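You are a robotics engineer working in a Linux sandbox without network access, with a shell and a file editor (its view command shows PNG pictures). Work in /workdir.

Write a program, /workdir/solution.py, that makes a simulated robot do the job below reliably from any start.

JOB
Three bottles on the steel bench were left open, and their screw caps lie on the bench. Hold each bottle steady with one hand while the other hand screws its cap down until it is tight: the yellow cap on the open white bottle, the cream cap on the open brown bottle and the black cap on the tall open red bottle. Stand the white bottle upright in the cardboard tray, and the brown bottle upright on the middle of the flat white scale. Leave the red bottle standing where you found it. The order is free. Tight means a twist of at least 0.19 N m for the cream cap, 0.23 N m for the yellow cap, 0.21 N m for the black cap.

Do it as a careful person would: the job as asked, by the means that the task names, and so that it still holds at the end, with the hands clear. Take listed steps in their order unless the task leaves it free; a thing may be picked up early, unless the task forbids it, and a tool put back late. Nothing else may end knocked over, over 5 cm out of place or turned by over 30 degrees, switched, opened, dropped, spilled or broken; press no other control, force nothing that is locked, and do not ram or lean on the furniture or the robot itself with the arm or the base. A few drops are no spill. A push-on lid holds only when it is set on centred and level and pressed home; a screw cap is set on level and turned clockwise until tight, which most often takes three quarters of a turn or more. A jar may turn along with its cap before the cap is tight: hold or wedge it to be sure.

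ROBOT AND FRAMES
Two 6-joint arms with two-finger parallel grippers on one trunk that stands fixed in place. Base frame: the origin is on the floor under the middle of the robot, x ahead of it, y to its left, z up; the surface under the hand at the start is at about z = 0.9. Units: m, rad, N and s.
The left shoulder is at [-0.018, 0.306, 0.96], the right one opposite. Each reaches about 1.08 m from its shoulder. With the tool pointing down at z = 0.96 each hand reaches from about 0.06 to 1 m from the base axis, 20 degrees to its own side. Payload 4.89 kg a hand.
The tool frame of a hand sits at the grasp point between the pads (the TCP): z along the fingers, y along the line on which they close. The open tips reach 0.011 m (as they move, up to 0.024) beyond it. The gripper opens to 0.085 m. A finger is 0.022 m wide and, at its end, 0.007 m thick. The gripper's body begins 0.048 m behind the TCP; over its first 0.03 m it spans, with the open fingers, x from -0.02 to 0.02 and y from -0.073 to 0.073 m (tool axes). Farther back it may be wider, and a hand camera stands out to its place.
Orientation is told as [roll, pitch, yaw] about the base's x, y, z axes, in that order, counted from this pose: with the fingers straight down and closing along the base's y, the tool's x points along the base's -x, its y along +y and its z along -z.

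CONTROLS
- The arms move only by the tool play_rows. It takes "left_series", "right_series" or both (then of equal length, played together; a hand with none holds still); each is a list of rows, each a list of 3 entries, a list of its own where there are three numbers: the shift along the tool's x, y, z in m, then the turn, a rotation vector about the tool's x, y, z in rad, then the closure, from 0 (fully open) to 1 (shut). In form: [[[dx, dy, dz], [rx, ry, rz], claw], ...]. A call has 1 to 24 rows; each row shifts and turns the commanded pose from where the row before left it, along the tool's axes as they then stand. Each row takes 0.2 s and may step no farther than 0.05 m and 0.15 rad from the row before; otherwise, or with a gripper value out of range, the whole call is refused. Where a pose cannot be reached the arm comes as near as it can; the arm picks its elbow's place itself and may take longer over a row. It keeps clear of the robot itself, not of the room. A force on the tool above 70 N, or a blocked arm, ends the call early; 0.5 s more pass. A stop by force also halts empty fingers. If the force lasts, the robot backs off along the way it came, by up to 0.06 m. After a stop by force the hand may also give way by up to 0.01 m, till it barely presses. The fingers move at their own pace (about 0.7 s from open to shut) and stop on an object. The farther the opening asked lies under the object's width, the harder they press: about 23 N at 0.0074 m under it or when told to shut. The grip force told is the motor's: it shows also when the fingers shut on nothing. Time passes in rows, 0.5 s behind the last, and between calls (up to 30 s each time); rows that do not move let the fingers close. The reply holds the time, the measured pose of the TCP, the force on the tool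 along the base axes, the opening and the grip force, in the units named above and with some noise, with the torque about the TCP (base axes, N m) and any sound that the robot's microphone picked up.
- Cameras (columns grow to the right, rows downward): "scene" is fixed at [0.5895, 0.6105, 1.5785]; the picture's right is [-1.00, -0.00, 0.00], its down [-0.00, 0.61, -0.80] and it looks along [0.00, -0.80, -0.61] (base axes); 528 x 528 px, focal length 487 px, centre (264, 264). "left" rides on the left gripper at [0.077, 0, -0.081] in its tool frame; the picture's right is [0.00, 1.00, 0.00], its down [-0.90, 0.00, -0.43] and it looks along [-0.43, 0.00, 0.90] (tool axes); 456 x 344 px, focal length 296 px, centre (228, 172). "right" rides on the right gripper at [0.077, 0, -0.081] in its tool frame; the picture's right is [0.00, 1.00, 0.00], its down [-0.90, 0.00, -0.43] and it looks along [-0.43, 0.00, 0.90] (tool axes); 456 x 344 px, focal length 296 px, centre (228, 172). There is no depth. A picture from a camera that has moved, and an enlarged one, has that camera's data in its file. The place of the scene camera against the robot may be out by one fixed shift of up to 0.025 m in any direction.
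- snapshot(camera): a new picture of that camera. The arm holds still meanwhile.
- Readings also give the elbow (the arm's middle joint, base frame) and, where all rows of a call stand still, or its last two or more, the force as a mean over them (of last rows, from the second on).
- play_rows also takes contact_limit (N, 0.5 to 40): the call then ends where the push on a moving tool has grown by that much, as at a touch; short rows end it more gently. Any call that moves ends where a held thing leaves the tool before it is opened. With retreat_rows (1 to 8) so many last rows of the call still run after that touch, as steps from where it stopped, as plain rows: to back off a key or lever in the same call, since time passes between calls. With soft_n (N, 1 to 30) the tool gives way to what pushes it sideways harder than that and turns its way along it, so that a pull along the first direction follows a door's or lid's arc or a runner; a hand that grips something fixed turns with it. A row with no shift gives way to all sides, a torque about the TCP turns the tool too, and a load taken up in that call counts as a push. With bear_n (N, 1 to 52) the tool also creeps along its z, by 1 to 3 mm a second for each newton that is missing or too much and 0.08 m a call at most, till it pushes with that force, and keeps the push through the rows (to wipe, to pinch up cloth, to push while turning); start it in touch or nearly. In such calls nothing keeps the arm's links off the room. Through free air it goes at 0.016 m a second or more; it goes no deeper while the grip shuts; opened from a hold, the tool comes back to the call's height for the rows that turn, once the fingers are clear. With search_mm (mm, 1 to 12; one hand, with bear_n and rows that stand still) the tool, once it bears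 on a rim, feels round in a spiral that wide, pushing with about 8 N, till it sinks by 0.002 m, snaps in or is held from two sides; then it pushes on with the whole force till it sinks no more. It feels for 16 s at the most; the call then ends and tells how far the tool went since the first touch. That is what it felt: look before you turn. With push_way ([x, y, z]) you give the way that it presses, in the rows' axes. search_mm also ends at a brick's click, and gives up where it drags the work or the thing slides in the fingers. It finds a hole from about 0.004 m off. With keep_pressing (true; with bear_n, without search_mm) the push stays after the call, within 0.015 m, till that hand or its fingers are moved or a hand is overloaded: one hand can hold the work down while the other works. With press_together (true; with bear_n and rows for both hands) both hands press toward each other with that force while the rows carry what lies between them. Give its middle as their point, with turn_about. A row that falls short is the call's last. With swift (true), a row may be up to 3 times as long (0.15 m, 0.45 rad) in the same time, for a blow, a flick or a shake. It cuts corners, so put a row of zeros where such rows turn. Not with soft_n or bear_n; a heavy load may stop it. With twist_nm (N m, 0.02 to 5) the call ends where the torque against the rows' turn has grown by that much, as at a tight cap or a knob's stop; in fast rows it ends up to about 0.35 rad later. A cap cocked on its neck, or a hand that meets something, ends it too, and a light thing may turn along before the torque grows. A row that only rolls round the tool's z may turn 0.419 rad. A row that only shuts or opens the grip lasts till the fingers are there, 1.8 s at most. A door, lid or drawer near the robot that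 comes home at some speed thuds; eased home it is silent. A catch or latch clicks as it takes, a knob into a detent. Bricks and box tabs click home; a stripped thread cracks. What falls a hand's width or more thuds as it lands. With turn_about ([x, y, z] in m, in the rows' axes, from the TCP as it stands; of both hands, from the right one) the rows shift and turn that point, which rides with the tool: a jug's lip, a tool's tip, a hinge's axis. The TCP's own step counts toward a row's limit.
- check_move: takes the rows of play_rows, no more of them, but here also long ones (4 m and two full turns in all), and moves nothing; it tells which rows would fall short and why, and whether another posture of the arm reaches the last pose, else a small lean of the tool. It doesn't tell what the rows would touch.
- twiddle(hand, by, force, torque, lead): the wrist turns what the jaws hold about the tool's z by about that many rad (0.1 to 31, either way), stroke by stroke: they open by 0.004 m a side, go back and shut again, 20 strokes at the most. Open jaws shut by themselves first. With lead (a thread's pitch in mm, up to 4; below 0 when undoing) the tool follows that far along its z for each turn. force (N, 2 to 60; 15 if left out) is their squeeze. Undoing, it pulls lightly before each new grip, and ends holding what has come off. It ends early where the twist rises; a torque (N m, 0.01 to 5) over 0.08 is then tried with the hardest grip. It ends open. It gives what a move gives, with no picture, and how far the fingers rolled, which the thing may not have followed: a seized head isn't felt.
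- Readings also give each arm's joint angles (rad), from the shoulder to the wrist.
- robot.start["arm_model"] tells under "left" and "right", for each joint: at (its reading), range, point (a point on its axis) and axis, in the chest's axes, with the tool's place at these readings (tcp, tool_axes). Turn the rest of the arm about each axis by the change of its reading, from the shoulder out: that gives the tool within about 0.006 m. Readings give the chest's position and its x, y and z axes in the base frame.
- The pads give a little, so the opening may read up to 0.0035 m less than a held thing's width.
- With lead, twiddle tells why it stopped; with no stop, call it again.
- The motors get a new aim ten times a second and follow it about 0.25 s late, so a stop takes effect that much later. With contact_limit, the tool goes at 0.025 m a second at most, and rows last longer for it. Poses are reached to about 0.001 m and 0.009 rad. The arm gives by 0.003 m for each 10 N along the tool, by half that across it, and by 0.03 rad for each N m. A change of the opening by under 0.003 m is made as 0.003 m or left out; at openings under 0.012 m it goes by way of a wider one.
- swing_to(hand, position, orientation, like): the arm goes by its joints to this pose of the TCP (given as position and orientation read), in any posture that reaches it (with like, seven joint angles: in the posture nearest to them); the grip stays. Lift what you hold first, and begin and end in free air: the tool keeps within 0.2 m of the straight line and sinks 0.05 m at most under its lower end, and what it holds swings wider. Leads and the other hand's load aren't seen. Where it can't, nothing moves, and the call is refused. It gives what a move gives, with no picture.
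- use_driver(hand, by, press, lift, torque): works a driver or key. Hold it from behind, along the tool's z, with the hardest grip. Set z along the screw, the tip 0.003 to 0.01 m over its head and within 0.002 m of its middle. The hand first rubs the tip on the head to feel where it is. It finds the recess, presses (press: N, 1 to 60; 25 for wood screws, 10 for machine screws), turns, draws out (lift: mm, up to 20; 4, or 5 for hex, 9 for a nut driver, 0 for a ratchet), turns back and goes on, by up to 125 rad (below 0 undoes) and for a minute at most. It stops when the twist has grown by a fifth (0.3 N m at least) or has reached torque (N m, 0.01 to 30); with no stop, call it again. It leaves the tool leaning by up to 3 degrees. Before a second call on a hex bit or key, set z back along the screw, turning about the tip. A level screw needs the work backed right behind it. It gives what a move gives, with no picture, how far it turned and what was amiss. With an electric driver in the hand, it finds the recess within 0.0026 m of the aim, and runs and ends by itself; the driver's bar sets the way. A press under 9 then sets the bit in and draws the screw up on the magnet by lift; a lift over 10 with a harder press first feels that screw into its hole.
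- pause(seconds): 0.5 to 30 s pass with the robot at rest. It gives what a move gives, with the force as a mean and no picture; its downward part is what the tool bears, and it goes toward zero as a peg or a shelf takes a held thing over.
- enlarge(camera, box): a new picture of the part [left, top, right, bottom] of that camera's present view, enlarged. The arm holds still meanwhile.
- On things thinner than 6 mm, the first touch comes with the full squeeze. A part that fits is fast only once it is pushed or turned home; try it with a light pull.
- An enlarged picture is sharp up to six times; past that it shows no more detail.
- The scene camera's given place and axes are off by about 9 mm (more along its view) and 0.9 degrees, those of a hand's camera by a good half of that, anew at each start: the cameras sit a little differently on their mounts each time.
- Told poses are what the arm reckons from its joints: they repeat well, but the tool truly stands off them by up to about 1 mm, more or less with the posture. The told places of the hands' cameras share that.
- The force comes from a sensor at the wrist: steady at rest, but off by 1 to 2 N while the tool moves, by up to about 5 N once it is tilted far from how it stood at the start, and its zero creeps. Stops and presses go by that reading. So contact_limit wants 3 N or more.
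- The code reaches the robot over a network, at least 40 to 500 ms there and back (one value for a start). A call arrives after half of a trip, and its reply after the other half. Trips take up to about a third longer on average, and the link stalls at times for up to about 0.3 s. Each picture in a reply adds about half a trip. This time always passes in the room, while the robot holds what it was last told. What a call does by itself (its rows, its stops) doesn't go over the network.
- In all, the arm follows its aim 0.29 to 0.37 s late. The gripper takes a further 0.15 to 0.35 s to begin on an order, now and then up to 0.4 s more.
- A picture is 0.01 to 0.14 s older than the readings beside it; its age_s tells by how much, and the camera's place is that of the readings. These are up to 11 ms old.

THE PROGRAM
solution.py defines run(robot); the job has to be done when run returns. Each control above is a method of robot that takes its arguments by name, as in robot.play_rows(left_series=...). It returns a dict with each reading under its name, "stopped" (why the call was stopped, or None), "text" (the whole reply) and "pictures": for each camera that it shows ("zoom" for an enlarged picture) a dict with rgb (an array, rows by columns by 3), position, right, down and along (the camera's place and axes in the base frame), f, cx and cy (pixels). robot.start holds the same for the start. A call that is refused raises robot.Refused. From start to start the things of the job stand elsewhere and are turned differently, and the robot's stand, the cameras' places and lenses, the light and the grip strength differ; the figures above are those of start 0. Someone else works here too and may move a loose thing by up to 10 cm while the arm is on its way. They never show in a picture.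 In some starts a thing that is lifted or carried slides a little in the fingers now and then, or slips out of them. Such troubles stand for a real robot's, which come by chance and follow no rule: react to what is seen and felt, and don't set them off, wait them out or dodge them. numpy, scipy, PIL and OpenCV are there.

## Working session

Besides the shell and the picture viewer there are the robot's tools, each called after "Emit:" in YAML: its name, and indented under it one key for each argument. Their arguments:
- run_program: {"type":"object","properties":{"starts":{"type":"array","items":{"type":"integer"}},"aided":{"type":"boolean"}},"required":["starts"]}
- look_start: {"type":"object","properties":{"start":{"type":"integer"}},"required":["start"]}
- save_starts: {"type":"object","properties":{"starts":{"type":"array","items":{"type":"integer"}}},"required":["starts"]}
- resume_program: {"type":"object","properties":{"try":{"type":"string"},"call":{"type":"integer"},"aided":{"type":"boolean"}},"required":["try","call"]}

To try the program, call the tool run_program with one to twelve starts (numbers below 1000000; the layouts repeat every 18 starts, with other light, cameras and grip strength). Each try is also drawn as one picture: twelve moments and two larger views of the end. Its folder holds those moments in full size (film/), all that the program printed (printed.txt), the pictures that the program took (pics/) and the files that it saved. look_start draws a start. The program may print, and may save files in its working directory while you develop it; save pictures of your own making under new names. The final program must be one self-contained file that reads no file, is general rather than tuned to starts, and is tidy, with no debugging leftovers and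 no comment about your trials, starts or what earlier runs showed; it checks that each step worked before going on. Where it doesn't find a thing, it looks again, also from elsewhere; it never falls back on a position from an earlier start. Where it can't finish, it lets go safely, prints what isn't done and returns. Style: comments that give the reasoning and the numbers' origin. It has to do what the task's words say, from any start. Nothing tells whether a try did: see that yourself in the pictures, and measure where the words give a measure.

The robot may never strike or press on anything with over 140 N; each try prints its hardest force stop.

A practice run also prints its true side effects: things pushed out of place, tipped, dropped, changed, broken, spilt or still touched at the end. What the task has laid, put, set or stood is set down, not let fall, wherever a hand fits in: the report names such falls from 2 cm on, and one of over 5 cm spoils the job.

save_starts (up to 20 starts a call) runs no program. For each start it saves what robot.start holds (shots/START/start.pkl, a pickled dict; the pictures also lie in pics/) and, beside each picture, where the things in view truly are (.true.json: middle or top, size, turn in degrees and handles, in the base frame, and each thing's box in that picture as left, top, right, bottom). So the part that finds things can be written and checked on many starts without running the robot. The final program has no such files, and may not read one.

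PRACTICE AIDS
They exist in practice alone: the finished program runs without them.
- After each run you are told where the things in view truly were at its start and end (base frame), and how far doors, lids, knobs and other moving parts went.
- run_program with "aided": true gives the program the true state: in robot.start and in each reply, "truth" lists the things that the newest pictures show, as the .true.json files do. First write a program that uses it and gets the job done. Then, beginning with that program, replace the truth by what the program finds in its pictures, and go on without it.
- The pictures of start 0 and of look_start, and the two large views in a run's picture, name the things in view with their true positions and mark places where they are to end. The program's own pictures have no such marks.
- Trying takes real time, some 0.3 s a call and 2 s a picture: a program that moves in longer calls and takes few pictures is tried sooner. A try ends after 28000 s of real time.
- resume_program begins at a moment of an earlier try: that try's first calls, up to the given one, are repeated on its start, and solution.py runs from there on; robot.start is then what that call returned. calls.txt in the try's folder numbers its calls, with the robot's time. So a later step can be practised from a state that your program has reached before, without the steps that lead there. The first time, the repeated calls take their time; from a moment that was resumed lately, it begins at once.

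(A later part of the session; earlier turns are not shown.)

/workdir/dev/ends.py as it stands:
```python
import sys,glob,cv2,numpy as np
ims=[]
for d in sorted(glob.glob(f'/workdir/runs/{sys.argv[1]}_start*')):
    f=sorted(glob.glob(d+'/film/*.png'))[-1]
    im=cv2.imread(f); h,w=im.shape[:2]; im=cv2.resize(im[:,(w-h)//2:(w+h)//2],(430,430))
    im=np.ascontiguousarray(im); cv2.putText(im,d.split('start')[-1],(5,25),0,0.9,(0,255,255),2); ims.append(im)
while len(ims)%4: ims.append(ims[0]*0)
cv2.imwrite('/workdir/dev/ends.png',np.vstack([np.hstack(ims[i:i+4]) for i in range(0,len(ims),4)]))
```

View /workdir/runs/033_start193/film.png

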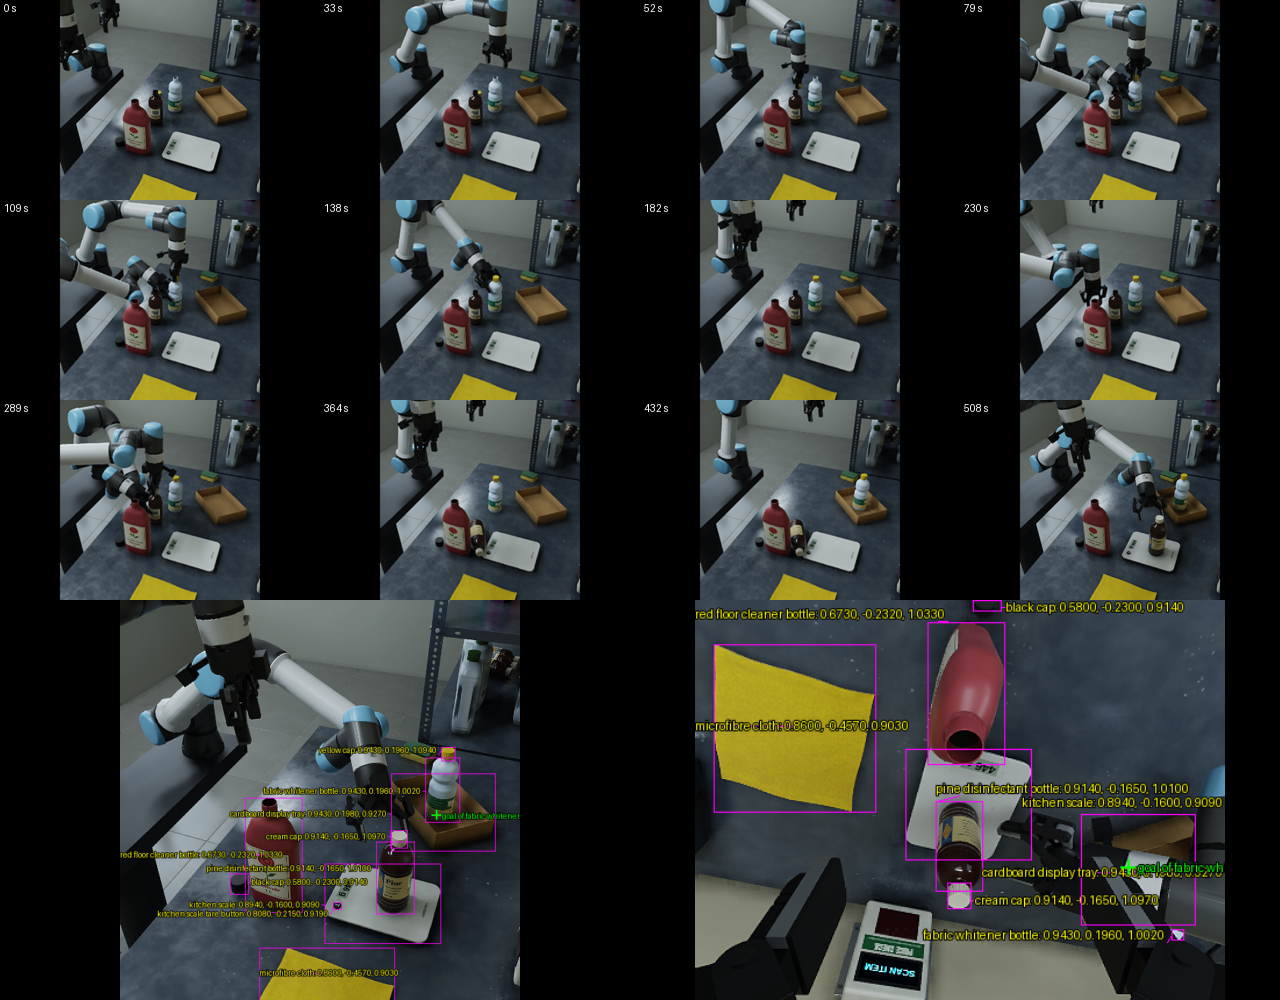

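Emit:
run_program:
  starts: [214,215,216,217,218,219,220,221,222,223,224,225]

```text
start 214: the program ran to its end; ended at 469 s after 232 calls; force stops 0; side effects: none; picture: runs/034_start214/film.png
truly, at the start (base frame, m): fabric whitener bottle middle [0.579, 0.068, 0.998], turned 44.0 degrees; pine disinfectant bottle middle [0.591, -0.101, 0.992], turned 138.0 degrees; red floor cleaner bottle middle [0.542, -0.28, 1.033], turned 0.0 degrees; display tray top [0.795, 0.088, 0.904], turned -43.0 degrees; kitchen scale pan top [0.78, -0.21, 0.918], turned -90.0 degrees; black cap middle [0.43, -0.28, 0.914], turned -90.0 degrees; yellow cap middle [0.45, 0.14, 0.911], turned -90.0 degrees; kitchen scale tare button middle [0.676, -0.265, 0.919], slid to -0.0 (shut 0.0, open 0.002); cream cap middle [0.45, -0.08, 0.909], turned -90.0 degrees
truly, at the end (base frame, m): fabric whitener bottle middle [0.793, 0.088, 1.002], turned 42.0 degrees; pine disinfectant bottle middle [0.781, -0.208, 1.01], turned 138.0 degrees; red floor cleaner bottle middle [0.542, -0.28, 1.033], turned 0.0 degrees; display tray top [0.795, 0.088, 0.904], turned -43.0 degrees; kitchen scale pan top [0.78, -0.21, 0.918], turned -90.0 degrees; black cap middle [0.542, -0.28, 1.156], turned -28.0 degrees
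truly, parts that move: kitchen scale tare button slides from 0 (shut) to 2 (open) mm: -0 at the start, -0 to -0 on the way, -0 at the end; price checker switch turns from 8 (shut) to -8 (open) degrees: -8 at the start, -8 to -8 on the way, -8 at the end

start 215: the program ran to its end; ended at 502 s after 202 calls; force stops 0; side effects: none; picture: runs/034_start215/film.png
truly, at the start (base frame, m): fabric whitener bottle middle [0.592, 0.187, 0.998], turned 30.0 degrees; pine disinfectant bottle middle [0.628, 0.058, 0.992], turned 105.0 degrees; red floor cleaner bottle middle [0.653, -0.167, 1.033], turned 150.0 degrees; display tray top [0.866, 0.199, 0.904], turned 166.0 degrees; kitchen scale pan top [0.857, -0.11, 0.918], turned -90.0 degrees; black cap middle [0.43, -0.18, 0.914], turned -90.0 degrees; yellow cap middle [0.45, 0.24, 0.911], turned -90.0 degrees; cream cap middle [0.45, 0.02, 0.909], turned -90.0 degrees
truly, at the end (base frame, m): fabric whitener bottle middle [0.869, 0.193, 1.002], turned 33.0 degrees; pine disinfectant bottle middle [0.862, -0.117, 1.01], turned 100.0 degrees; red floor cleaner bottle middle [0.652, -0.168, 1.033], turned 149.0 degrees; kitchen scale pan top [0.857, -0.11, 0.918], turned -90.0 degrees; black cap middle [0.652, -0.168, 1.156], turned 6.0 degrees
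truly, parts that move: kitchen scale tare button slides from 0 (shut) to 2 (open) mm: -0 at the start, -0 to -0 on the way, -0 at the end; price checker switch turns from 8 (shut) to -8 (open) degrees: -8 at the start, -8 to -8 on the way, -8 at the end

start 216: the program ran to its end; ended at 421 s after 205 calls; force stops 0; side effects: none; picture: runs/034_start216/film.png
truly, at the start (base frame, m): fabric whitener bottle middle [0.675, 0.013, 0.998], turned 55.0 degrees; pine disinfectant bottle middle [0.687, -0.186, 0.992], turned -127.0 degrees; red floor cleaner bottle middle [0.693, -0.373, 1.033], turned -14.0 degrees; display tray top [0.896, 0.031, 0.904], turned 139.0 degrees; kitchen scale pan top [0.895, -0.26, 0.918], turned -90.0 degrees; yellow cap middle [0.55, 0.09, 0.911], turned -90.0 degrees; cream cap middle [0.55, -0.13, 0.909], turned -90.0 degrees
truly, at the end (base frame, m): fabric whitener bottle middle [0.899, 0.034, 1.002], turned 71.0 degrees; pine disinfectant bottle middle [0.894, -0.268, 1.01], turned -135.0 degrees; red floor cleaner bottle middle [0.693, -0.374, 1.033], turned -14.0 degrees; kitchen scale pan top [0.895, -0.26, 0.918], turned -90.0 degrees; black cap middle [0.693, -0.374, 1.156], turned -23.0 degrees
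truly, parts that move: kitchen scale tare button slides from 0 (shut) to 2 (open) mm: -0 at the start, -0 to -0 on the way, -0 at the end; price checker switch turns from 8 (shut) to -8 (open) degrees: -8 at the start, -8 to -8 on the way, -8 at the end; printer power switch turns from 8 (shut) to -8 (open) degrees: 8 at the start, 8 to 8 on the way, 8 at the end

start 217: the program ran to its end; ended at 716 s after 320 calls; force stops 0; side effects: none; picture: runs/034_start217/film.png
truly, at the start (base frame, m): fabric whitener bottle middle [0.679, 0.187, 0.998], turned 105.0 degrees; pine disinfectant bottle middle [0.722, -0.13, 0.992], turned -90.0 degrees; red floor cleaner bottle middle [0.694, -0.332, 1.033], turned 140.0 degrees; display tray top [0.88, 0.046, 0.904], turned -116.0 degrees; kitchen scale pan top [0.96, -0.26, 0.918], turned -90.0 degrees; black cap middle [0.53, -0.33, 0.914], turned -90.0 degrees; yellow cap middle [0.55, 0.09, 0.911], turned -90.0 degrees; cream cap middle [0.55, -0.13, 0.909], turned -90.0 degrees
truly, at the end (base frame, m): fabric whitener bottle middle [0.88, 0.044, 1.002], turned 102.0 degrees; pine disinfectant bottle middle [0.959, -0.262, 1.01], turned -91.0 degrees; red floor cleaner bottle middle [0.694, -0.332, 1.033], turned 139.0 degrees; display tray top [0.88, 0.046, 0.904], turned -116.0 degrees; kitchen scale pan top [0.96, -0.26, 0.918], turned -90.0 degrees; black cap middle [0.694, -0.332, 1.156], turned -22.0 degrees
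truly, parts that move: kitchen scale tare button slides from 0 (shut) to 2 (open) mm: -0 at the start, -0 to -0 on the way, -0 at the end; price checker switch turns from 8 (shut) to -8 (open) degrees: -8 at the start, -8 to -8 on the way, -8 at the end
Looking again, since the yellow cap has left the fingers.
Looking again, since the yellow cap did not go over the neck.

start 218: the program ran to its end; ended at 403 s after 202 calls; force stops 0; side effects: none; picture: runs/034_start218/film.png
truly, at the start (base frame, m): fabric whitener bottle middle [0.629, 0.095, 0.998], turned -157.0 degrees; pine disinfectant bottle middle [0.677, -0.11, 0.992], turned 108.0 degrees; red floor cleaner bottle middle [0.596, -0.33, 1.033], turned 0.0 degrees; display tray top [0.889, 0.045, 0.904], turned 75.0 degrees; kitchen scale pan top [0.834, -0.26, 0.918], turned -90.0 degrees; yellow cap middle [0.5, 0.09, 0.911], turned -90.0 degrees; cream cap middle [0.5, -0.13, 0.909], turned -90.0 degrees
truly, at the end (base frame, m): fabric whitener bottle middle [0.885, 0.044, 1.002], turned -144.0 degrees; pine disinfectant bottle middle [0.834, -0.264, 1.01], turned 104.0 degrees; red floor cleaner bottle middle [0.596, -0.331, 1.033], turned 0.0 degrees; display tray top [0.889, 0.045, 0.904], turned 75.0 degrees; kitchen scale pan top [0.834, -0.26, 0.918], turned -90.0 degrees; black cap middle [0.596, -0.331, 1.156], turned -57.0 degrees
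truly, parts that move: kitchen scale tare button slides from 0 (shut) to 2 (open) mm: -0 at the start, -0 to -0 on the way, -0 at the end; price checker switch turns from 8 (shut) to -8 (open) degrees: -8 at the start, -8 to -8 on the way, -8 at the end

start 219: the program ran to its end; ended at 452 s after 233 calls; force stops 0; side effects: none; picture: runs/034_start219/film.png
truly, at the start (base frame, m): fabric whitener bottle middle [0.703, 0.061, 0.998], turned 10.0 degrees; pine disinfectant bottle middle [0.666, -0.048, 0.992], turned 67.0 degrees; red floor cleaner bottle middle [0.627, -0.193, 1.033], turned 37.0 degrees; display tray top [0.917, 0.196, 0.904], turned 132.0 degrees; kitchen scale pan top [0.913, -0.16, 0.918], turned -90.0 degrees; black cap middle [0.48, -0.23, 0.914], turned -90.0 degrees; cream cap middle [0.5, -0.03, 0.909], turned -90.0 degrees; yellow cap middle [0.5, 0.19, 0.911], turned -90.0 degrees
truly, at the end (base frame, m): fabric whitener bottle middle [0.916, 0.192, 1.002], turned 103.0 degrees; pine disinfectant bottle middle [0.915, -0.162, 1.01], turned 67.0 degrees; red floor cleaner bottle middle [0.63, -0.19, 1.033], turned 35.0 degrees; kitchen scale pan top [0.913, -0.16, 0.918], turned -90.0 degrees; black cap middle [0.63, -0.19, 1.156], turned -18.0 degrees
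truly, parts that move: kitchen scale tare button slides from 0 (shut) to 2 (open) mm: -0 at the start, -0 to -0 on the way, -0 at the end; price checker switch turns from 8 (shut) to -8 (open) degrees: -8 at the start, -8 to -8 on the way, -8 at the end

start 220: the program ran to its end; ended at 460 s after 203 calls; force stops 0; side effects: none; picture: runs/034_start220/film.png
truly, at the start (base frame, m): fabric whitener bottle middle [0.719, 0.145, 0.998], turned -110.0 degrees; pine disinfectant bottle middle [0.712, -0.037, 0.992], turned -77.0 degrees; red floor cleaner bottle middle [0.723, -0.257, 1.033], turned 15.0 degrees; display tray top [0.943, 0.11, 0.904], turned -154.0 degrees; kitchen scale pan top [0.928, -0.161, 0.918], turned -90.0 degrees; yellow cap middle [0.55, 0.14, 0.911], turned -90.0 degrees
truly, at the end (base frame, m): fabric whitener bottle middle [0.944, 0.111, 1.002], turned -78.0 degrees; pine disinfectant bottle middle [0.926, -0.165, 1.01], turned -78.0 degrees; red floor cleaner bottle middle [0.724, -0.258, 1.033], turned 15.0 degrees; display tray top [0.943, 0.11, 0.904], turned -154.0 degrees; kitchen scale pan top [0.928, -0.161, 0.918], turned -90.0 degrees; black cap middle [0.724, -0.258, 1.156], turned -9.0 degrees
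truly, parts that move: kitchen scale tare button slides from 0 (shut) to 2 (open) mm: -0 at the start, -0 to -0 on the way, -0 at the end

start 221: the program ran to its end; ended at 419 s after 224 calls; force stops 0; side effects: none; picture: runs/034_start221/film.png
truly, at the start (base frame, m): fabric whitener bottle middle [0.643, 0.059, 0.998], turned 115.0 degrees; pine disinfectant bottle middle [0.569, -0.08, 0.992], turned -90.0 degrees; red floor cleaner bottle middle [0.569, -0.28, 1.033], turned 0.0 degrees; display tray top [0.86, 0.103, 0.904], turned 147.0 degrees; kitchen scale pan top [0.807, -0.21, 0.918], turned -90.0 degrees; black cap middle [0.48, -0.28, 0.914], turned -90.0 degrees; yellow cap middle [0.5, 0.14, 0.911], turned -90.0 degrees; cream cap middle [0.5, -0.08, 0.909], turned -90.0 degrees
truly, at the end (base frame, m): fabric whitener bottle middle [0.864, 0.103, 1.002], turned 142.0 degrees; pine disinfectant bottle middle [0.801, -0.206, 1.01], turned -88.0 degrees; red floor cleaner bottle middle [0.569, -0.281, 1.033], turned 0.0 degrees; kitchen scale pan top [0.807, -0.21, 0.918], turned -90.0 degrees; black cap middle [0.569, -0.281, 1.156], turned -20.0 degrees
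truly, parts that move: kitchen scale tare button slides from 0 (shut) to 2 (open) mm: -0 at the start, -0 to -0 on the way, -0 at the end

start 222: the program ran to its end; ended at 495 s after 238 calls; force stops 0; side effects: none; picture: runs/034_start222/film.png
truly, at the start (base frame, m): fabric whitener bottle middle [0.638, 0.301, 0.998], turned -85.0 degrees; pine disinfectant bottle middle [0.638, 0.055, 0.992], turned -71.0 degrees; red floor cleaner bottle middle [0.625, -0.212, 1.033], turned 101.0 degrees; display tray top [0.836, 0.174, 0.904], turned -2.0 degrees; kitchen scale pan top [0.825, -0.11, 0.918], turned -90.0 degrees; black cap middle [0.48, -0.18, 0.914], turned -90.0 degrees; yellow cap middle [0.5, 0.24, 0.911], turned -90.0 degrees; cream cap middle [0.5, 0.02, 0.909], turned -90.0 degrees
truly, at the end (base frame, m): fabric whitener bottle middle [0.839, 0.176, 1.002], turned -83.0 degrees; pine disinfectant bottle middle [0.827, -0.112, 1.01], turned -56.0 degrees; red floor cleaner bottle middle [0.626, -0.212, 1.033], turned 101.0 degrees; kitchen scale pan top [0.825, -0.11, 0.918], turned -90.0 degrees; black cap middle [0.626, -0.212, 1.156], turned -12.0 degrees
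truly, parts that move: kitchen scale tare button slides from 0 (shut) to 2 (open) mm: -0 at the start, -0 to -0 on the way, -0 at the end
Looking again, since the cream cap has left the fingers.

start 223: the program ran to its end; ended at 518 s after 241 calls; force stops 0; side effects: none; picture: runs/034_start223/film.png
truly, at the start (base frame, m): fabric whitener bottle middle [0.695, 0.066, 0.998], turned 98.0 degrees; pine disinfectant bottle middle [0.692, -0.064, 0.992], turned -64.0 degrees; red floor cleaner bottle middle [0.644, -0.329, 1.033], turned -2.0 degrees; display tray top [0.902, 0.117, 0.904], turned 59.0 degrees; kitchen scale pan top [0.878, -0.176, 0.918], turned -90.0 degrees; black cap middle [0.48, -0.28, 0.914], turned -90.0 degrees; cream cap middle [0.5, -0.08, 0.909], turned -90.0 degrees; yellow cap middle [0.5, 0.14, 0.911], turned -90.0 degrees
truly, at the end (base frame, m): fabric whitener bottle middle [0.897, 0.119, 1.002], turned 145.0 degrees; pine disinfectant bottle middle [0.875, -0.175, 1.01], turned -65.0 degrees; red floor cleaner bottle middle [0.644, -0.329, 1.033], turned -2.0 degrees; kitchen scale pan top [0.878, -0.176, 0.918], turned -90.0 degrees; black cap middle [0.644, -0.329, 1.156], turned -16.0 degrees
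truly, parts that move: kitchen scale tare button slides from 0 (shut) to 2 (open) mm: -0 at the start, -0 to -0 on the way, -0 at the end; top bench drawer slides from 0 (shut) to 400 (open) mm: 0 at the start, 0 to 0 on the way, 0 at the end; middle bench drawer slides from 0 (shut) to 400 (open) mm: 0 at the start, 0 to 0 on the way, 0 at the end; printer power switch turns from 8 (shut) to -8 (open) degrees: 8 at the start, 8 to 8 on the way, 8 at the end
Looking again, since the yellow cap has left the fingers.

start 224: the program ran to its end; ended at 487 s after 231 calls; force stops 0; side effects: none; picture: runs/034_start224/film.png
truly, at the start (base frame, m): fabric whitener bottle middle [0.631, 0.061, 0.998], turned 51.0 degrees; pine disinfectant bottle middle [0.645, -0.1, 0.992], turned 156.0 degrees; red floor cleaner bottle middle [0.705, -0.289, 1.033], turned 116.0 degrees; display tray top [0.91, 0.051, 0.904], turned -140.0 degrees; kitchen scale pan top [0.912, -0.26, 0.918], turned -90.0 degrees; black cap middle [0.48, -0.33, 0.914], turned -90.0 degrees; yellow cap middle [0.5, 0.09, 0.911], turned -90.0 degrees; cream cap middle [0.5, -0.13, 0.909], turned -90.0 degrees
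truly, at the end (base frame, m): fabric whitener bottle middle [0.917, 0.055, 1.002], turned 60.0 degrees; pine disinfectant bottle middle [0.914, -0.265, 1.01], turned 160.0 degrees; red floor cleaner bottle middle [0.704, -0.29, 1.033], turned 116.0 degrees; display tray top [0.91, 0.051, 0.904], turned -140.0 degrees; kitchen scale pan top [0.912, -0.26, 0.918], turned -90.0 degrees; black cap middle [0.704, -0.29, 1.156], turned -11.0 degrees
truly, parts that move: kitchen scale tare button slides from 0 (shut) to 2 (open) mm: -0 at the start, -0 to -0 on the way, -0 at the end; price checker switch turns from 8 (shut) to -8 (open) degrees: -8 at the start, -8 to -8 on the way, -8 at the end

start 225: the program ran to its end; ended at 434 s after 216 calls; force stops 0; side effects: none; picture: runs/034_start225/film.png
truly, at the start (base frame, m): fabric whitener bottle middle [0.64, 0.334, 0.998], turned 150.0 degrees; pine disinfectant bottle middle [0.658, 0.12, 0.992], turned 38.0 degrees; red floor cleaner bottle middle [0.586, -0.18, 1.033], turned 0.0 degrees; display tray top [0.886, 0.159, 0.904], turned -109.0 degrees; kitchen scale pan top [0.824, -0.11, 0.918], turned -90.0 degrees; yellow cap middle [0.5, 0.24, 0.911], turned -90.0 degrees; black cap middle [0.48, -0.18, 0.914], turned -90.0 degrees; cream cap middle [0.5, 0.02, 0.909], turned -90.0 degrees
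truly, at the end (base frame, m): fabric whitener bottle middle [0.886, 0.159, 1.002], turned 127.0 degrees; pine disinfectant bottle middle [0.821, -0.108, 1.01], turned 28.0 degrees; red floor cleaner bottle middle [0.586, -0.181, 1.033], turned 0.0 degrees; display tray top [0.886, 0.159, 0.904], turned -109.0 degrees; kitchen scale pan top [0.824, -0.11, 0.918], turned -90.0 degrees; black cap middle [0.586, -0.181, 1.156], turned 36.0 degrees
truly, parts that move: kitchen scale tare button slides from 0 (shut) to 2 (open) mm: -0 at the start, -0 to -0 on the way, -0 at the end; price checker switch turns from 8 (shut) to -8 (open) degrees: -8 at the start, -8 to -8 on the way, -8 at the end
```

```bash
cd /workdir && md5sum solution.py dev/old/final_v4.py && wc -l solution.py && ls runs | tail -5 && python3 dev/ends.py 034
```

```text
88a84f5e8b832e5194496cd7e80f2b16  solution.py
88a84f5e8b832e5194496cd7e80f2b16  dev/old/final_v4.py
1685 solution.py
034_start221
034_start222
034_start223
034_start224
034_start225
```

View /workdir/dev/ends.png

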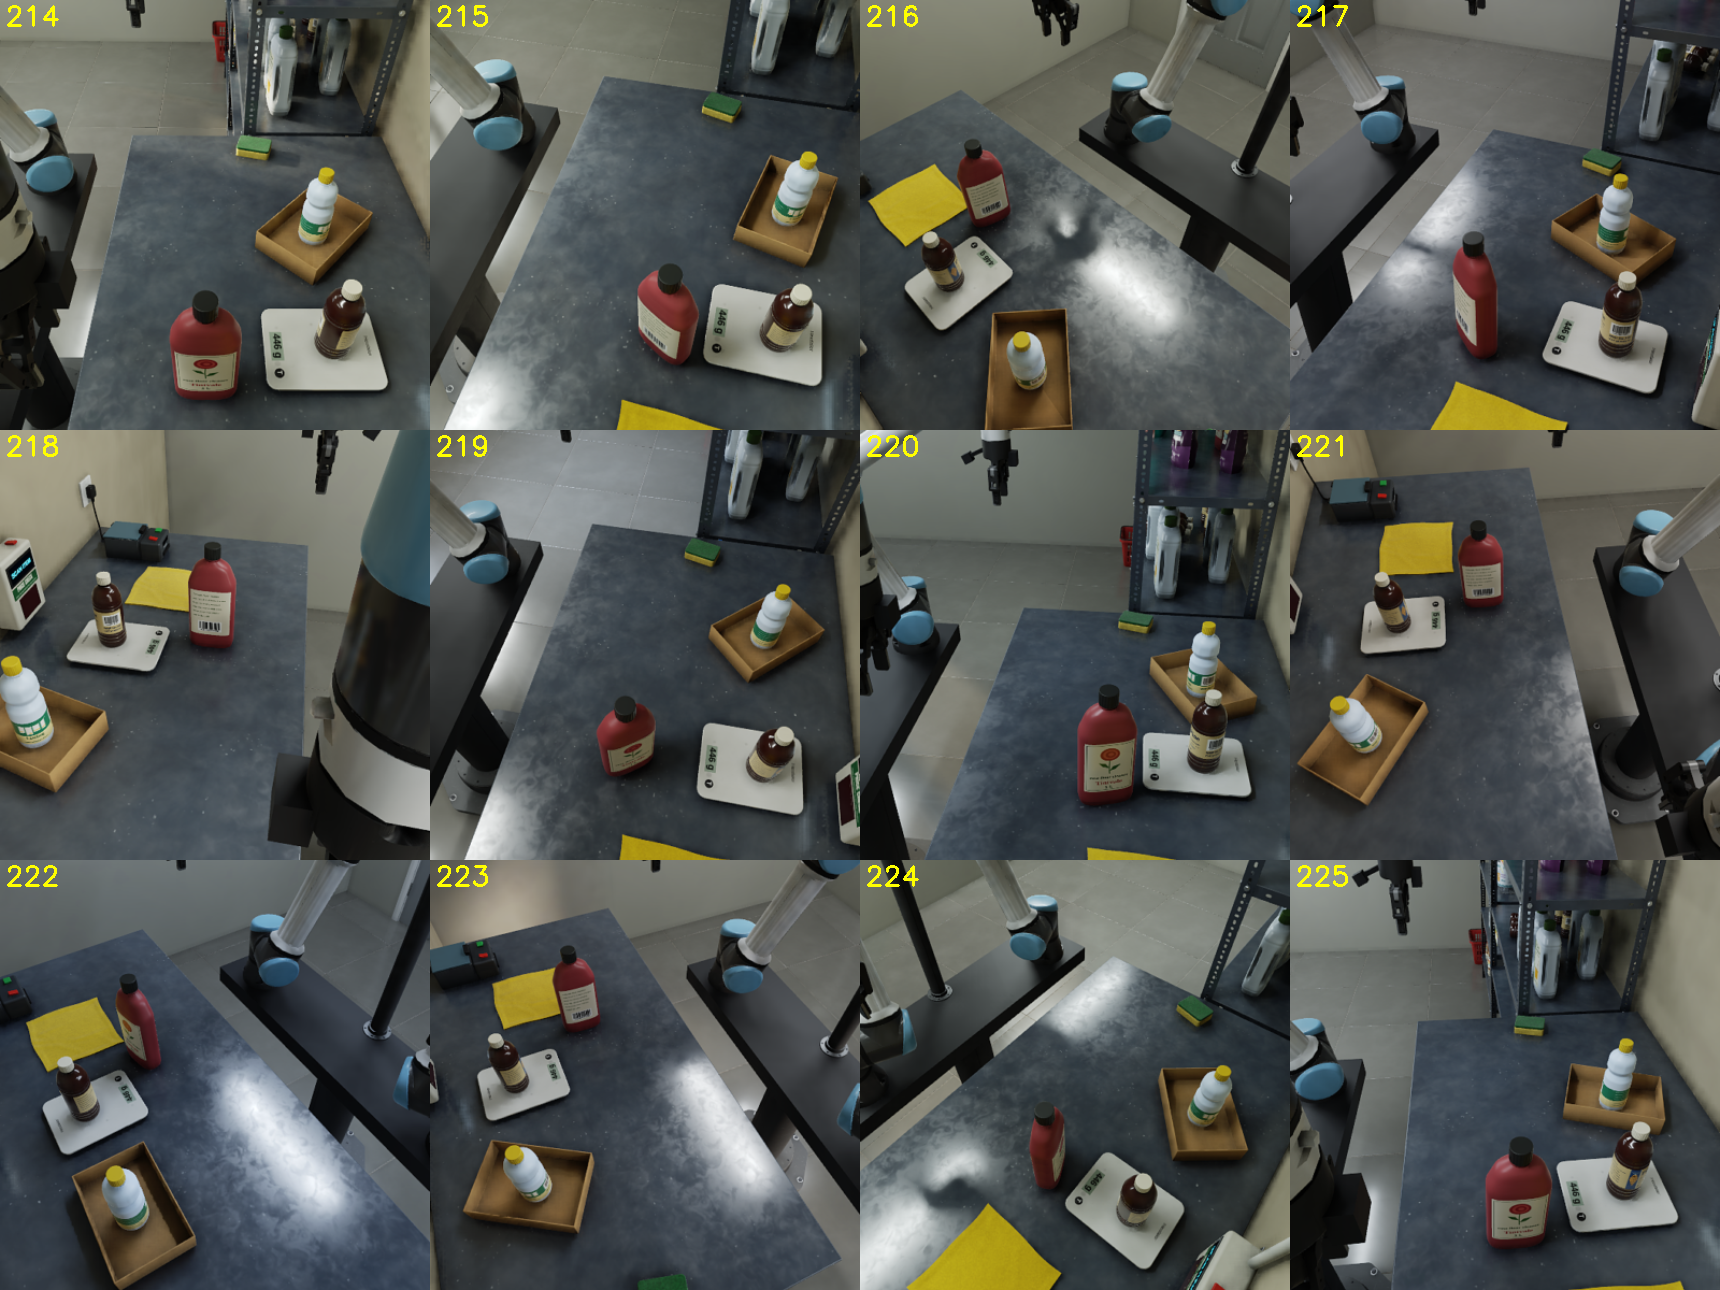

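```bash
cd /workdir && sed -n 1,420p solution.py
```

```text
"""Screw the caps onto three bottles with two hands, and stand two of the bottles in their places.

For each bottle one hand fetches the cap and the other takes hold of the body. The first hand
feels the cap onto the neck and turns it until its wrist reads more than the twist asked for.
The bottle is then carried low to its place, set down by touch and looked at. Everything is
found in the hand cameras' pictures, by fitting the known outline of each thing to the edges.
A step that doesn't work out raises a Setback; the hands then let go safely, the bench is
looked over again and the job goes on from what is seen.

Two kinds of arrays run through the program, both in the base frame, in m and rad:
  pose   (x, y, z, yaw, lean) of a hand's TCP. At lean 0 the fingers point down; a positive lean
         swings them up toward the heading that the yaw gives. They always close on a level line.
  place  (x, y, yaw, foot, tilt) of a thing: the middle of its foot, that point's height over the
         bench, and how far its top is tipped toward the yaw's heading (0 for one that stands).
"""
import contextlib
import functools
import itertools
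from collections import namedtuple

import cv2
import numpy as np
from scipy import ndimage, optimize
from scipy.spatial import ConvexHull
from scipy.spatial.distance import cdist
from scipy.spatial.transform import Rotation

# ---------------------------------------------------------------------------------------------
# The things and the robot
# ---------------------------------------------------------------------------------------------

BENCH = 0.9  # height of the bench top, as the job gives it
QUARTER = np.pi / 2

# Sizes as measured on the things. radius and thin are half the body's two widths (only the red
# bottle is flat) and neck is the neck's radius. outline wraps the bottle in upright prisms
# (top, half length, half width) that the arms keep clear of. tight is the job's twist in N m.
Bottle = namedtuple("Bottle", "cap goal height radius thin neck outline")
Cap = namedtuple("Cap", "height radius tight")
BOTTLES = {
    "white": Bottle("yellow", "tray", 0.197, 0.034, 0.034, 0.0122,
                    ((0.155, 0.034, 0.034), (0.175, 0.027, 0.027), (0.200, 0.015, 0.015))),
    "brown": Bottle("cream", "scale", 0.185, 0.034, 0.034, 0.012,
                    ((0.142, 0.034, 0.034), (0.164, 0.028, 0.028), (0.188, 0.015, 0.015))),
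    "red": Bottle("black", None, 0.266, 0.056, 0.029, 0.015,
                  ((0.195, 0.056, 0.029), (0.225, 0.049, 0.027), (0.238, 0.032, 0.022),
                   (0.269, 0.019, 0.019))),
}
CAPS = {"yellow": Cap(0.022, 0.015, 0.23), "cream": Cap(0.019, 0.015, 0.19),
        "black": Cap(0.028, 0.0185, 0.21)}
LOOSE = BOTTLES | CAPS
TITLES = ({name: f"the {name} bottle" for name in BOTTLES} | {name: f"the {name} cap" for name in CAPS}
          | {"tray": "the tray", "scale": "the scale"})
TRAY_HALF, TRAY_RIM, TRAY_FLOOR = (0.0825, 0.12), 0.055, 0.004
# The scale's place is the middle of its weighing plate, which lies PAN_SHIFT behind the middle
# of its case because the display takes up the front.
SCALE_HALF, SCALE_TOP, PAN_SHIFT = (0.11, 0.085), 0.018, 0.018

# From the robot's description: the full opening, the hand camera's place in the tool frame, and
# the tool's axes at orientation zero.
OPEN = 0.085
CAMERA = np.array([0.077, 0.0, -0.081])
FINGERS_DOWN = np.diag([-1.0, 1.0, -1.0])


def wrap(angle):
    return (angle + np.pi) % (2 * np.pi) - np.pi


def heading(yaw):
    return np.array([np.cos(yaw), np.sin(yaw)])


def apart(a, b):
    """Distance along the bench between two places, poses or points."""
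    return float(np.linalg.norm(a[:2] - b[:2]))


def frames(poses):
    """The tool's x, y and z axes, as columns, for one pose or many."""
    poses = np.asarray(poses, float)
    (cy, sy), (cl, sl) = heading(poses[..., 3]), heading(poses[..., 4])
    x = np.stack([-cy * cl, -sy * cl, -sl], -1)
    y = np.stack([-sy, cy, 0 * cy], -1)
    z = np.stack([cy * sl, sy * sl, -cl], -1)
    return np.stack([x, y, z], -1)


def shifted(pose, up=0.0, back=0.0):
    return pose + [*(-back * heading(pose[3])), up, 0, 0]


def withdrawn(pose, by):
    """The pose drawn back along the fingers."""
    return pose - [*(by * frames(pose)[:, 2]), 0, 0]


def placed(points, place):
    """Points of a thing, given from its foot with z along its axis, in the base frame."""
    x, y, yaw, foot, tilt = place
    (cy, sy), (ct, st) = heading(yaw), heading(tilt)
    return points @ np.array([[ct * cy, ct * sy, -st], [-sy, cy, 0], [st * cy, st * sy, ct]]) + (x, y, BENCH + foot)


def on_axis(place, height):
    return placed(np.array([0, 0, height]), place)


def through(point, height, yaw, tilt):
    """The place of a thing whose axis, at this height over its foot, passes through the point."""
    x, y, foot = point - on_axis((0, 0, yaw, 0, tilt), height)
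    return np.array([x, y, yaw, foot, tilt])


def hand_balls(width):
    """Balls (x, y, z, radius in the tool frame) that fill out a hand at this opening.

    The fingers and the body's front follow the robot's description; the knuckles, the camera
    with its bracket, the plug opposite and the wrist are measured on pictures of the hand.
    """
    # The fingers swing on links, so their tips reach farther as they close.
    half, tip = width / 2, np.interp(width, (0.0, 0.03, 0.045, 0.068, OPEN), (0.024, 0.0235, 0.022, 0.017, 0.011))
    balls = [(0, 0, -0.09, 0.03), (0.081, 0, -0.099, 0.021), (0.052, 0, -0.114, 0.012)]
    balls += [(0, 0, -back, 0.041) for back in np.arange(0.125, 0.28, 0.03)]
    for side in (-1, 1):
        balls += [(0, side * (half + 0.015), tip - 0.056, 0.018),
                  (0, side * (0.036 + 0.45 * half), -0.058, 0.019),
                  (0, side * (0.048 + 0.12 * half), -0.078, 0.02),
                  (0, side * 0.018, -0.068, 0.021),
                  (-0.041, side * 0.008, -0.096, 0.016), (-0.041, side * 0.008, -0.112, 0.016)]
    balls += [(0, side * (half + 0.004), tip - back, 0.011) for side in (-1, 1) for back in (0.011, 0.024, 0.037)]
    return np.array(balls)


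def load_balls(name, place, pose):
    """Balls in the tool frame that fill out a thing which a hand at this pose takes from this place."""
    thing = LOOSE[name]
    if name in CAPS:
        balls = [(0, 0, thing.height / 2, thing.radius)]
    else:
        # A stack of balls up the body, and a wreath of small ones for the rim of the foot.
        thin, columns = thing.thin, {thing.thin - thing.radius, thing.radius - thing.thin}
        balls = [(x, 0, z, thin) for x in columns for z in np.arange(thin, thing.height - thin, 0.03)]
        balls += [(*((thin - 0.008) * heading(way) + (x, 0)), 0.008, 0.008)
                  for x in columns for way in np.arange(8) * np.pi / 4]
    balls = np.array(balls)
    return np.column_stack([(placed(balls[:, :3], place) - pose[:3]) @ frames(pose), balls[:, 3]])


class Linkage:
    """Where an arm's links lie for a pose of its hand, since the robot doesn't mind the room.

    The shoulder pans, the next three joints bend in one upright plane with the elbow up, and two
    more point and roll the tool, so there is a closed form. The lengths come from arm_model.
    """

    # In what balls() returns, the arm's balls come first, then the hand's with the six of the
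    # finger ends last, then the load's.
    FOREARM, ARM = slice(8, 17), 22
    BULKY = ARM + len(hand_balls(OPEN)) - 6

    def __init__(self, model, chest):
        point, axis = np.array(model["point"]), np.array(model["axis"])
        tool_z = np.array(model["tool_axes"][2])
        across = axis[1]

        def between(a, b, way):
            return np.linalg.norm(np.cross(point[a] - point[b], way))

        self.base = point[0] + chest
        self.upper, self.fore = between(3, 1, across), between(4, 3, across)
        self.offset = (point[5] - point[0]) @ across
        self.wrist = between(6, 5, tool_z)
        self.tool = (np.array(model["tcp"]) - point[5]) @ tool_z

    def pan(self, wrist_xy):
        """The heading of the arm's plane, and how far out in that plane the wrist stands."""
        way = np.asarray(wrist_xy) - self.base[:2]
        out = np.sqrt(np.maximum((way ** 2).sum(-1) - self.offset ** 2, 1e-6))
        return np.arctan2(way[..., 1], way[..., 0]) - np.arctan2(self.offset, out), out

    def balls(self, poses, shape):
        """Centres and radii of balls that fill out arm and hand, and each pose's slack in m."""
        poses = np.atleast_2d(poses)
        axes = frames(poses)
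        z = axes[:, :, 2]
        centre = poses[:, :3] - self.tool * z
        pan, out = self.pan(centre[:, :2])
        ahead = np.stack([np.cos(pan), np.sin(pan), 0 * pan], -1)
        across = np.stack([-np.sin(pan), np.cos(pan), 0 * pan], -1)
        link = np.cross(z, across)
        bend = np.linalg.norm(link, axis=1)
        link /= np.maximum(bend, 1e-6)[:, None]
        knee = centre - self.wrist * link
        side = self.offset * across
        wrist = knee - side
        r, h = ((wrist - self.base) * ahead).sum(1), wrist[:, 2] - self.base[2]
        span = np.hypot(r, h)
        rise = np.arctan2(h, r) + np.arccos(np.clip(
            (self.upper ** 2 + span ** 2 - self.fore ** 2) / (2 * self.upper * span), -1, 1))
        elbow = self.base + self.upper * (np.cos(rise)[:, None] * ahead + np.outer(np.sin(rise), (0, 0, 1)))
        # The slack is the nearest of the arm's limits: stretched, folded, the tool along the
        # bending axes, and the last joint 0.09 rad short of its stop. Angles count 0.3 m a rad.
        slack = np.minimum.reduce([self.upper + self.fore - span, span - 0.2, out - 0.2,
                                   (bend - 0.3) * 0.3, (2.96 - np.abs(poses[:, 3] - pan)) * 0.3])
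        # Radii of the upper arm, the forearm and the wrist's housings, measured on pictures.
        parts = [(self.base + side + (elbow - self.base) * t, 0.062) for t in np.linspace(0.2, 1, 6)]
        parts += [(elbow + side / 2, 0.062), (elbow, 0.062)]
        parts += [(elbow + (wrist - elbow) * t, 0.045) for t in np.linspace(0.125, 1, 8)]
        parts += [(wrist - 0.025 * np.sign(self.offset) * across, 0.045),
                  (wrist + side / 3, 0.043), (wrist + side * 2 / 3, 0.043)]
        parts += [(knee + link * t, 0.045) for t in (-0.025, 0.015, 0.055)]
        centres = np.concatenate([np.stack([p for p, _ in parts], 1),
                                  poses[:, None, :3] + np.einsum("nij,mj->nmi", axes, shape[:, :3])], 1)
        return centres, np.concatenate([[radius for _, radius in parts], shape[:, 3]]), slack


def prisms(name, place):
    """A thing as upright prisms on the bench: (x, y, yaw, half length, half width, corner radius, top)."""
    x, y, yaw, foot, tilt = place
    if tilt:
        thing = LOOSE[name]
        top = max(foot, on_axis(place, 0.8 * thing.height)[2] - BENCH) + thing.radius
        return [(*on_axis(place, thing.height / 2)[:2], yaw, thing.height / 2, thing.radius, 0.0, top)]
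    if name in BOTTLES:
        return [(x, y, yaw, a, b, b if a == b else 0.02, foot + top) for top, a, b in BOTTLES[name].outline]
    if name in CAPS:
        radius = CAPS[name].radius
        return [(x, y, yaw, radius, radius, radius, foot + CAPS[name].height)]
    if name == "scale":  # its button stands 3 mm proud and must not be pressed
        return [(*(place[:2] - PAN_SHIFT * heading(yaw)), yaw, *SCALE_HALF, 0.02, SCALE_TOP + 0.003)]
    a, b = TRAY_HALF
    walls = [(*(place[:2] + side * a * heading(yaw)), yaw, 0.003, b) for side in (-1, 1)]
    walls += [(*(place[:2] + side * b * heading(yaw + QUARTER)), yaw, a, 0.003) for side in (-1, 1)]
    return [(*wall, 0.0, TRAY_RIM) for wall in walls]


def distance(points, solids):
    """How far each point is from the nearest prism; below zero inside one."""
    least = np.full(points.shape[:-1], 1.0)
    for x, y, yaw, a, b, corner, top in solids:
        dx, dy = points[..., 0] - x, points[..., 1] - y
        u = np.abs(dx * np.cos(yaw) + dy * np.sin(yaw)) - a + corner
        v = np.abs(dy * np.cos(yaw) - dx * np.sin(yaw)) - b + corner
        flat = np.hypot(np.maximum(u, 0), np.maximum(v, 0)) + np.minimum(np.maximum(u, v), 0) - corner
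        high = points[..., 2] - BENCH - top
        least = np.minimum(least, np.hypot(np.maximum(flat, 0), np.maximum(high, 0))
                           + np.minimum(np.maximum(flat, high), 0))
    return least


def outside(name, place, xy):
    """How far points lie outside the tray's or the scale's rectangle; below zero within it."""
    half, shift = (TRAY_HALF, 0.0) if name == "tray" else (SCALE_HALF, PAN_SHIFT)
    local = (xy - place[:2]) @ heading(place[2] + np.array([0, QUARTER])) + (shift, 0)
    return (np.abs(local) - half).max(-1)


# ---------------------------------------------------------------------------------------------
# Finding things in one picture
# ---------------------------------------------------------------------------------------------

# Each thing as convex parts, measured on pictures of it. A part is a list of level rings in mm:
# (height, radius), or (height, half length, half width, power), where power 2 is an ellipse and
# a high power a rectangle. The tray counts as a block, since only its outer edges are used.
SHAPES = {
    "white": [[(0, 28), (4, 31.7), (12, 34.4), (100, 34.2), (115, 27)],
              [(115, 26), (129, 33.2), (153, 32.5), (165, 25), (175, 14)], [(175, 13), (197, 12.7)]],
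    "brown": [[(0, 28), (12, 34), (130, 33.5), (135, 32), (148, 28), (158, 21), (167, 13)], [(167, 12), (185, 12)]],
    "red": [[(0, 55, 24, 3), (25, 56, 29, 3.2), (179, 56, 29, 3), (194, 51.5, 28, 3), (220, 41, 24.5, 2.6), (238, 18)],
            [(238, 15), (266, 14.7)]],
    "yellow": [[(0, 15), (22, 15)]],
    "cream": [[(0, 15), (19, 15)]],
    "black": [[(0, 18.3), (28, 18.3)]],
    "tray": [[(0, 82.5, 120, 200), (55, 82.5, 120, 200)]],
    "scale": [[(13, 110, 85, 12), (18, 109, 85, 12)]],
}
# Each thing's colour, and discs (height, radius in mm) inside it that look mostly that colour
# from any side. For the bottles they lie above the labels.
PATCHES = {
    "white": ("pale", (110, 27), (145, 31), (170, 16)),
    "brown": ("brown", (115, 32), (145, 29), (175, 12)),
    "red": ("red", (150, 32), (190, 30), (225, 22)),
    "yellow": ("yellow", (18, 15)),
    "cream": ("pale", (16, 15)),
    "black": ("black", (20, 18)),
    "tray": ("card", (30, 100)),
    "scale": ("pale", (18, 90)),
}
NOT_ROUND = ("red", "tray", "scale")
# The edges of a finger's pad that its own camera sees: ends (x, y, z) in mm in the tool frame,
# with y counted outward from the open jaw's face, measured on pictures of the open hand.
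PAD_EDGES = np.array([[(11, 1.25, 7), (11, 1.25, -27.6)], [(11, 6.45, 7), (11, 6.45, -27.6)],
                      [(11, 1.25, 7), (11, 6.45, 7)], [(7.6, 1.25, -27.6), (7.6, 6.45, -27.6)]])

# match runs up to 1 for an outline that has a clean edge all round, and seen is the share of the
# outline that is in view. points and normals are that part: base frame, and angles in the picture.
Sighting = namedtuple("Sighting", "place match seen points normals")
UNSEEN = Sighting(np.zeros(5), 0.0, 0.0, None, None)


def best_of(sightings):
    return max(sightings, key=lambda sighting: sighting.match, default=UNSEEN)


def ring(height, a, b=None, power=2):
    circle = heading((np.arange(48) + 0.5) * np.pi / 24).T
    flat = np.sign(circle) * np.abs(circle) ** (2 / power) * (a, b or a)
    return np.column_stack([flat, np.full(48, height)]) / 1000


def convex_parts(name, capped=False):
    parts = [np.vstack([ring(*sizes) for sizes in part]) for part in SHAPES[name]]
    if capped:  # the top of a cap that is on stands 4 mm over the bottle's mouth
        cap = BOTTLES[name].cap
        parts.append(convex_parts(cap)[0] + [0, 0, BOTTLES[name].height + 0.004 - CAPS[cap].height])
    if name == "scale":
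        parts[0] -= [PAN_SHIFT, 0, 0]
    return parts


def ramp(value, zero, one):
    return np.clip((value - zero) / (one - zero), 0, 1)


class View:
    """A hand camera's picture, with its edges, its colours and what of the robot hides it.

    A mount is how the camera sits off its told place: a shift and a rotation vector, in its axes.
    """

    def __init__(self, picture, mount, balls):
        self.told = np.array(picture["position"]), np.array([picture[key] for key in ("right", "down", "along")])
        self.focal = picture["f"]
        self.centre = np.array([picture["cx"], picture["cy"]]) - 0.5  # OpenCV counts from a pixel's middle
        self.size = np.array(picture["rgb"].shape[1::-1])
        self.aim(mount)
        # The balls of the camera's own housing would hide everything.
        self.balls = balls[np.linalg.norm(balls[:, :3] - self.eye, axis=1) > balls[:, 3] + 0.025]
        rgb = cv2.GaussianBlur(picture["rgb"].astype(np.float32), (0, 0), 0.8)
        self.edges = self.edge_map(rgb)
        self.colours = self.colour_maps(rgb)

    def aim(self, mount):
        position, axes = self.told
        self.eye = position + mount[:3] @ axes
        self.axes = Rotation.from_rotvec(mount[3:]).as_matrix() @ axes

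    @staticmethod
    def edge_map(rgb):
        """For each pixel, the cosine and sine of twice the edge's direction, times its weight.

        The doubled angle makes dark on light and light on dark alike. The weight is taken against
        the strongest edge nearby and against the grain, so that the light doesn't matter and a
        black cap on the dark bench counts nearly as much as a white one.
        """
        root = np.sqrt(rgb + 8)  # evens out the grain between dark and light
        grey = root.mean(2, keepdims=True)
        layers = np.dstack([grey, 1.5 * cv2.GaussianBlur(root - grey, (0, 0), 0.7)])
        gx, gy = (cv2.Sobel(layers, cv2.CV_32F, dx, 1 - dx) for dx in (1, 0))
        xx, yy, xy = (gx * gx).sum(2), (gy * gy).sum(2), (gx * gy).sum(2)
        strongest = cv2.dilate(xx + yy, np.ones((5, 5))) + 3 * np.median(xx + yy)
        return np.dstack([xx - yy, 2 * xy]) / strongest[..., None]

    @staticmethod
    def colour_maps(rgb):
        """How much each pixel is of each colour, from 0 to 1.

        Logarithms of the channels' ratios don't change with the brightness. A colour cast is taken
        out by the bench, which fills most of a picture and reads -0.09 and -0.06 in plain light.
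        The ramps bracket the things' colours widely; they only propose, and the outline decides.
        """
        r, g, b = np.log(rgb + 8).transpose(2, 0, 1)
        red, yellow, light = r - g - np.median(r - g) - 0.09, g - b - np.median(g - b) - 0.06, (r + g + b) / 3
        around = np.log(cv2.medianBlur(np.exp(light).clip(0, 255).astype(np.uint8), 151).astype(np.float32))
        pale = light - min(np.median(light), 4.0)  # glare makes a camera darken its whole picture
        return {"yellow": ramp(yellow, 0.12, 0.3) * ramp(red / np.maximum(yellow, 0.1), 0.35, 0.22),
                "card": ramp(yellow, 0.12, 0.28) * ramp(np.abs(red / np.maximum(yellow, 0.1) - 0.55), 0.4, 0.27),
                "red": ramp(red - 2 * yellow, 0.12, 0.35) * ramp(red, 0.1, 0.25) * ramp(light, 3.3, 3.8),
                "brown": ramp(red - 0.7 * yellow, 0.03, 0.2) * ramp(light, 4.2, 3.8),
                "pale": ramp(np.maximum(red, yellow), 0.3, 0.2) * ramp(pale, 0.4, 0.85),
                "black": ramp(light - around, 0.3, -0.2) * ramp(np.maximum(red, yellow / 2), 0.3, 0.17)}

    def project(self, points):
        local = (points - self.eye) @ self.axes.T
        return self.centre + self.focal * local[..., :2] / np.maximum(local[..., 2:], 0.01)

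    def read(self, image, points):
        return cv2.remap(image, self.project(points).astype(np.float32), None, cv2.INTER_LINEAR)

    def shows(self, points, solids):
        """Which points are in the picture, with neither the robot nor a prism in front of them."""
        pixels = self.project(points)
        rays, centres = points - self.eye, self.balls[:, :3] - self.eye
        along = np.clip(rays @ centres.T / (rays ** 2).sum(1, keepdims=True), 0, 1)
        clear = np.linalg.norm(along[..., None] * rays[:, None] - centres, axis=2) > self.balls[:, 3]
        steps = points - np.linspace(0.02, 0.7, 14)[:, None, None] * rays
        low, high = steps.min((0, 1), initial=9), steps.max((0, 1), initial=-9)
        solids = [solid for solid in solids if np.linalg.norm(np.clip(solid[:2], low[:2], high[:2]) - solid[:2])
                  < np.hypot(*solid[3:5]) and BENCH + solid[6] > low[2]]
        return (((pixels > 2) & (pixels < self.size - 3)).all(1) & clear.all(1)
                & (distance(steps, solids) > -0.002).all(0))

    def outline(self, parts, place):
        """About 100 points along a thing's outline and top rim, and the outline's normals there."""
        parts = [placed(part, place) for part in parts]
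        top = parts[-1][-48:]
        if (self.eye - top[0]) @ (on_axis(place, 1) - on_axis(place, 0)) > 0.05:
            parts.append(top)
        hulls = [ConvexHull(self.project(part)) for part in parts]
        spacing = max(hull.area for hull in hulls) / 100  # a flat hull's "area" is its perimeter
        points, normals = [], []
        for part, hull in zip(parts, hulls):
            corners = np.append(hull.vertices, hull.vertices[0])
            sides = np.diff(hull.points[corners], axis=0)
            run = np.append(0, np.cumsum(np.linalg.norm(sides, axis=1)))
            marks = np.arange(spacing / 2, run[-1], spacing)
            spots = np.column_stack([np.interp(marks, run, part[corners, k]) for k in range(3)])
            pixels = self.project(spots)
            outer = np.ones(len(marks), bool)
```

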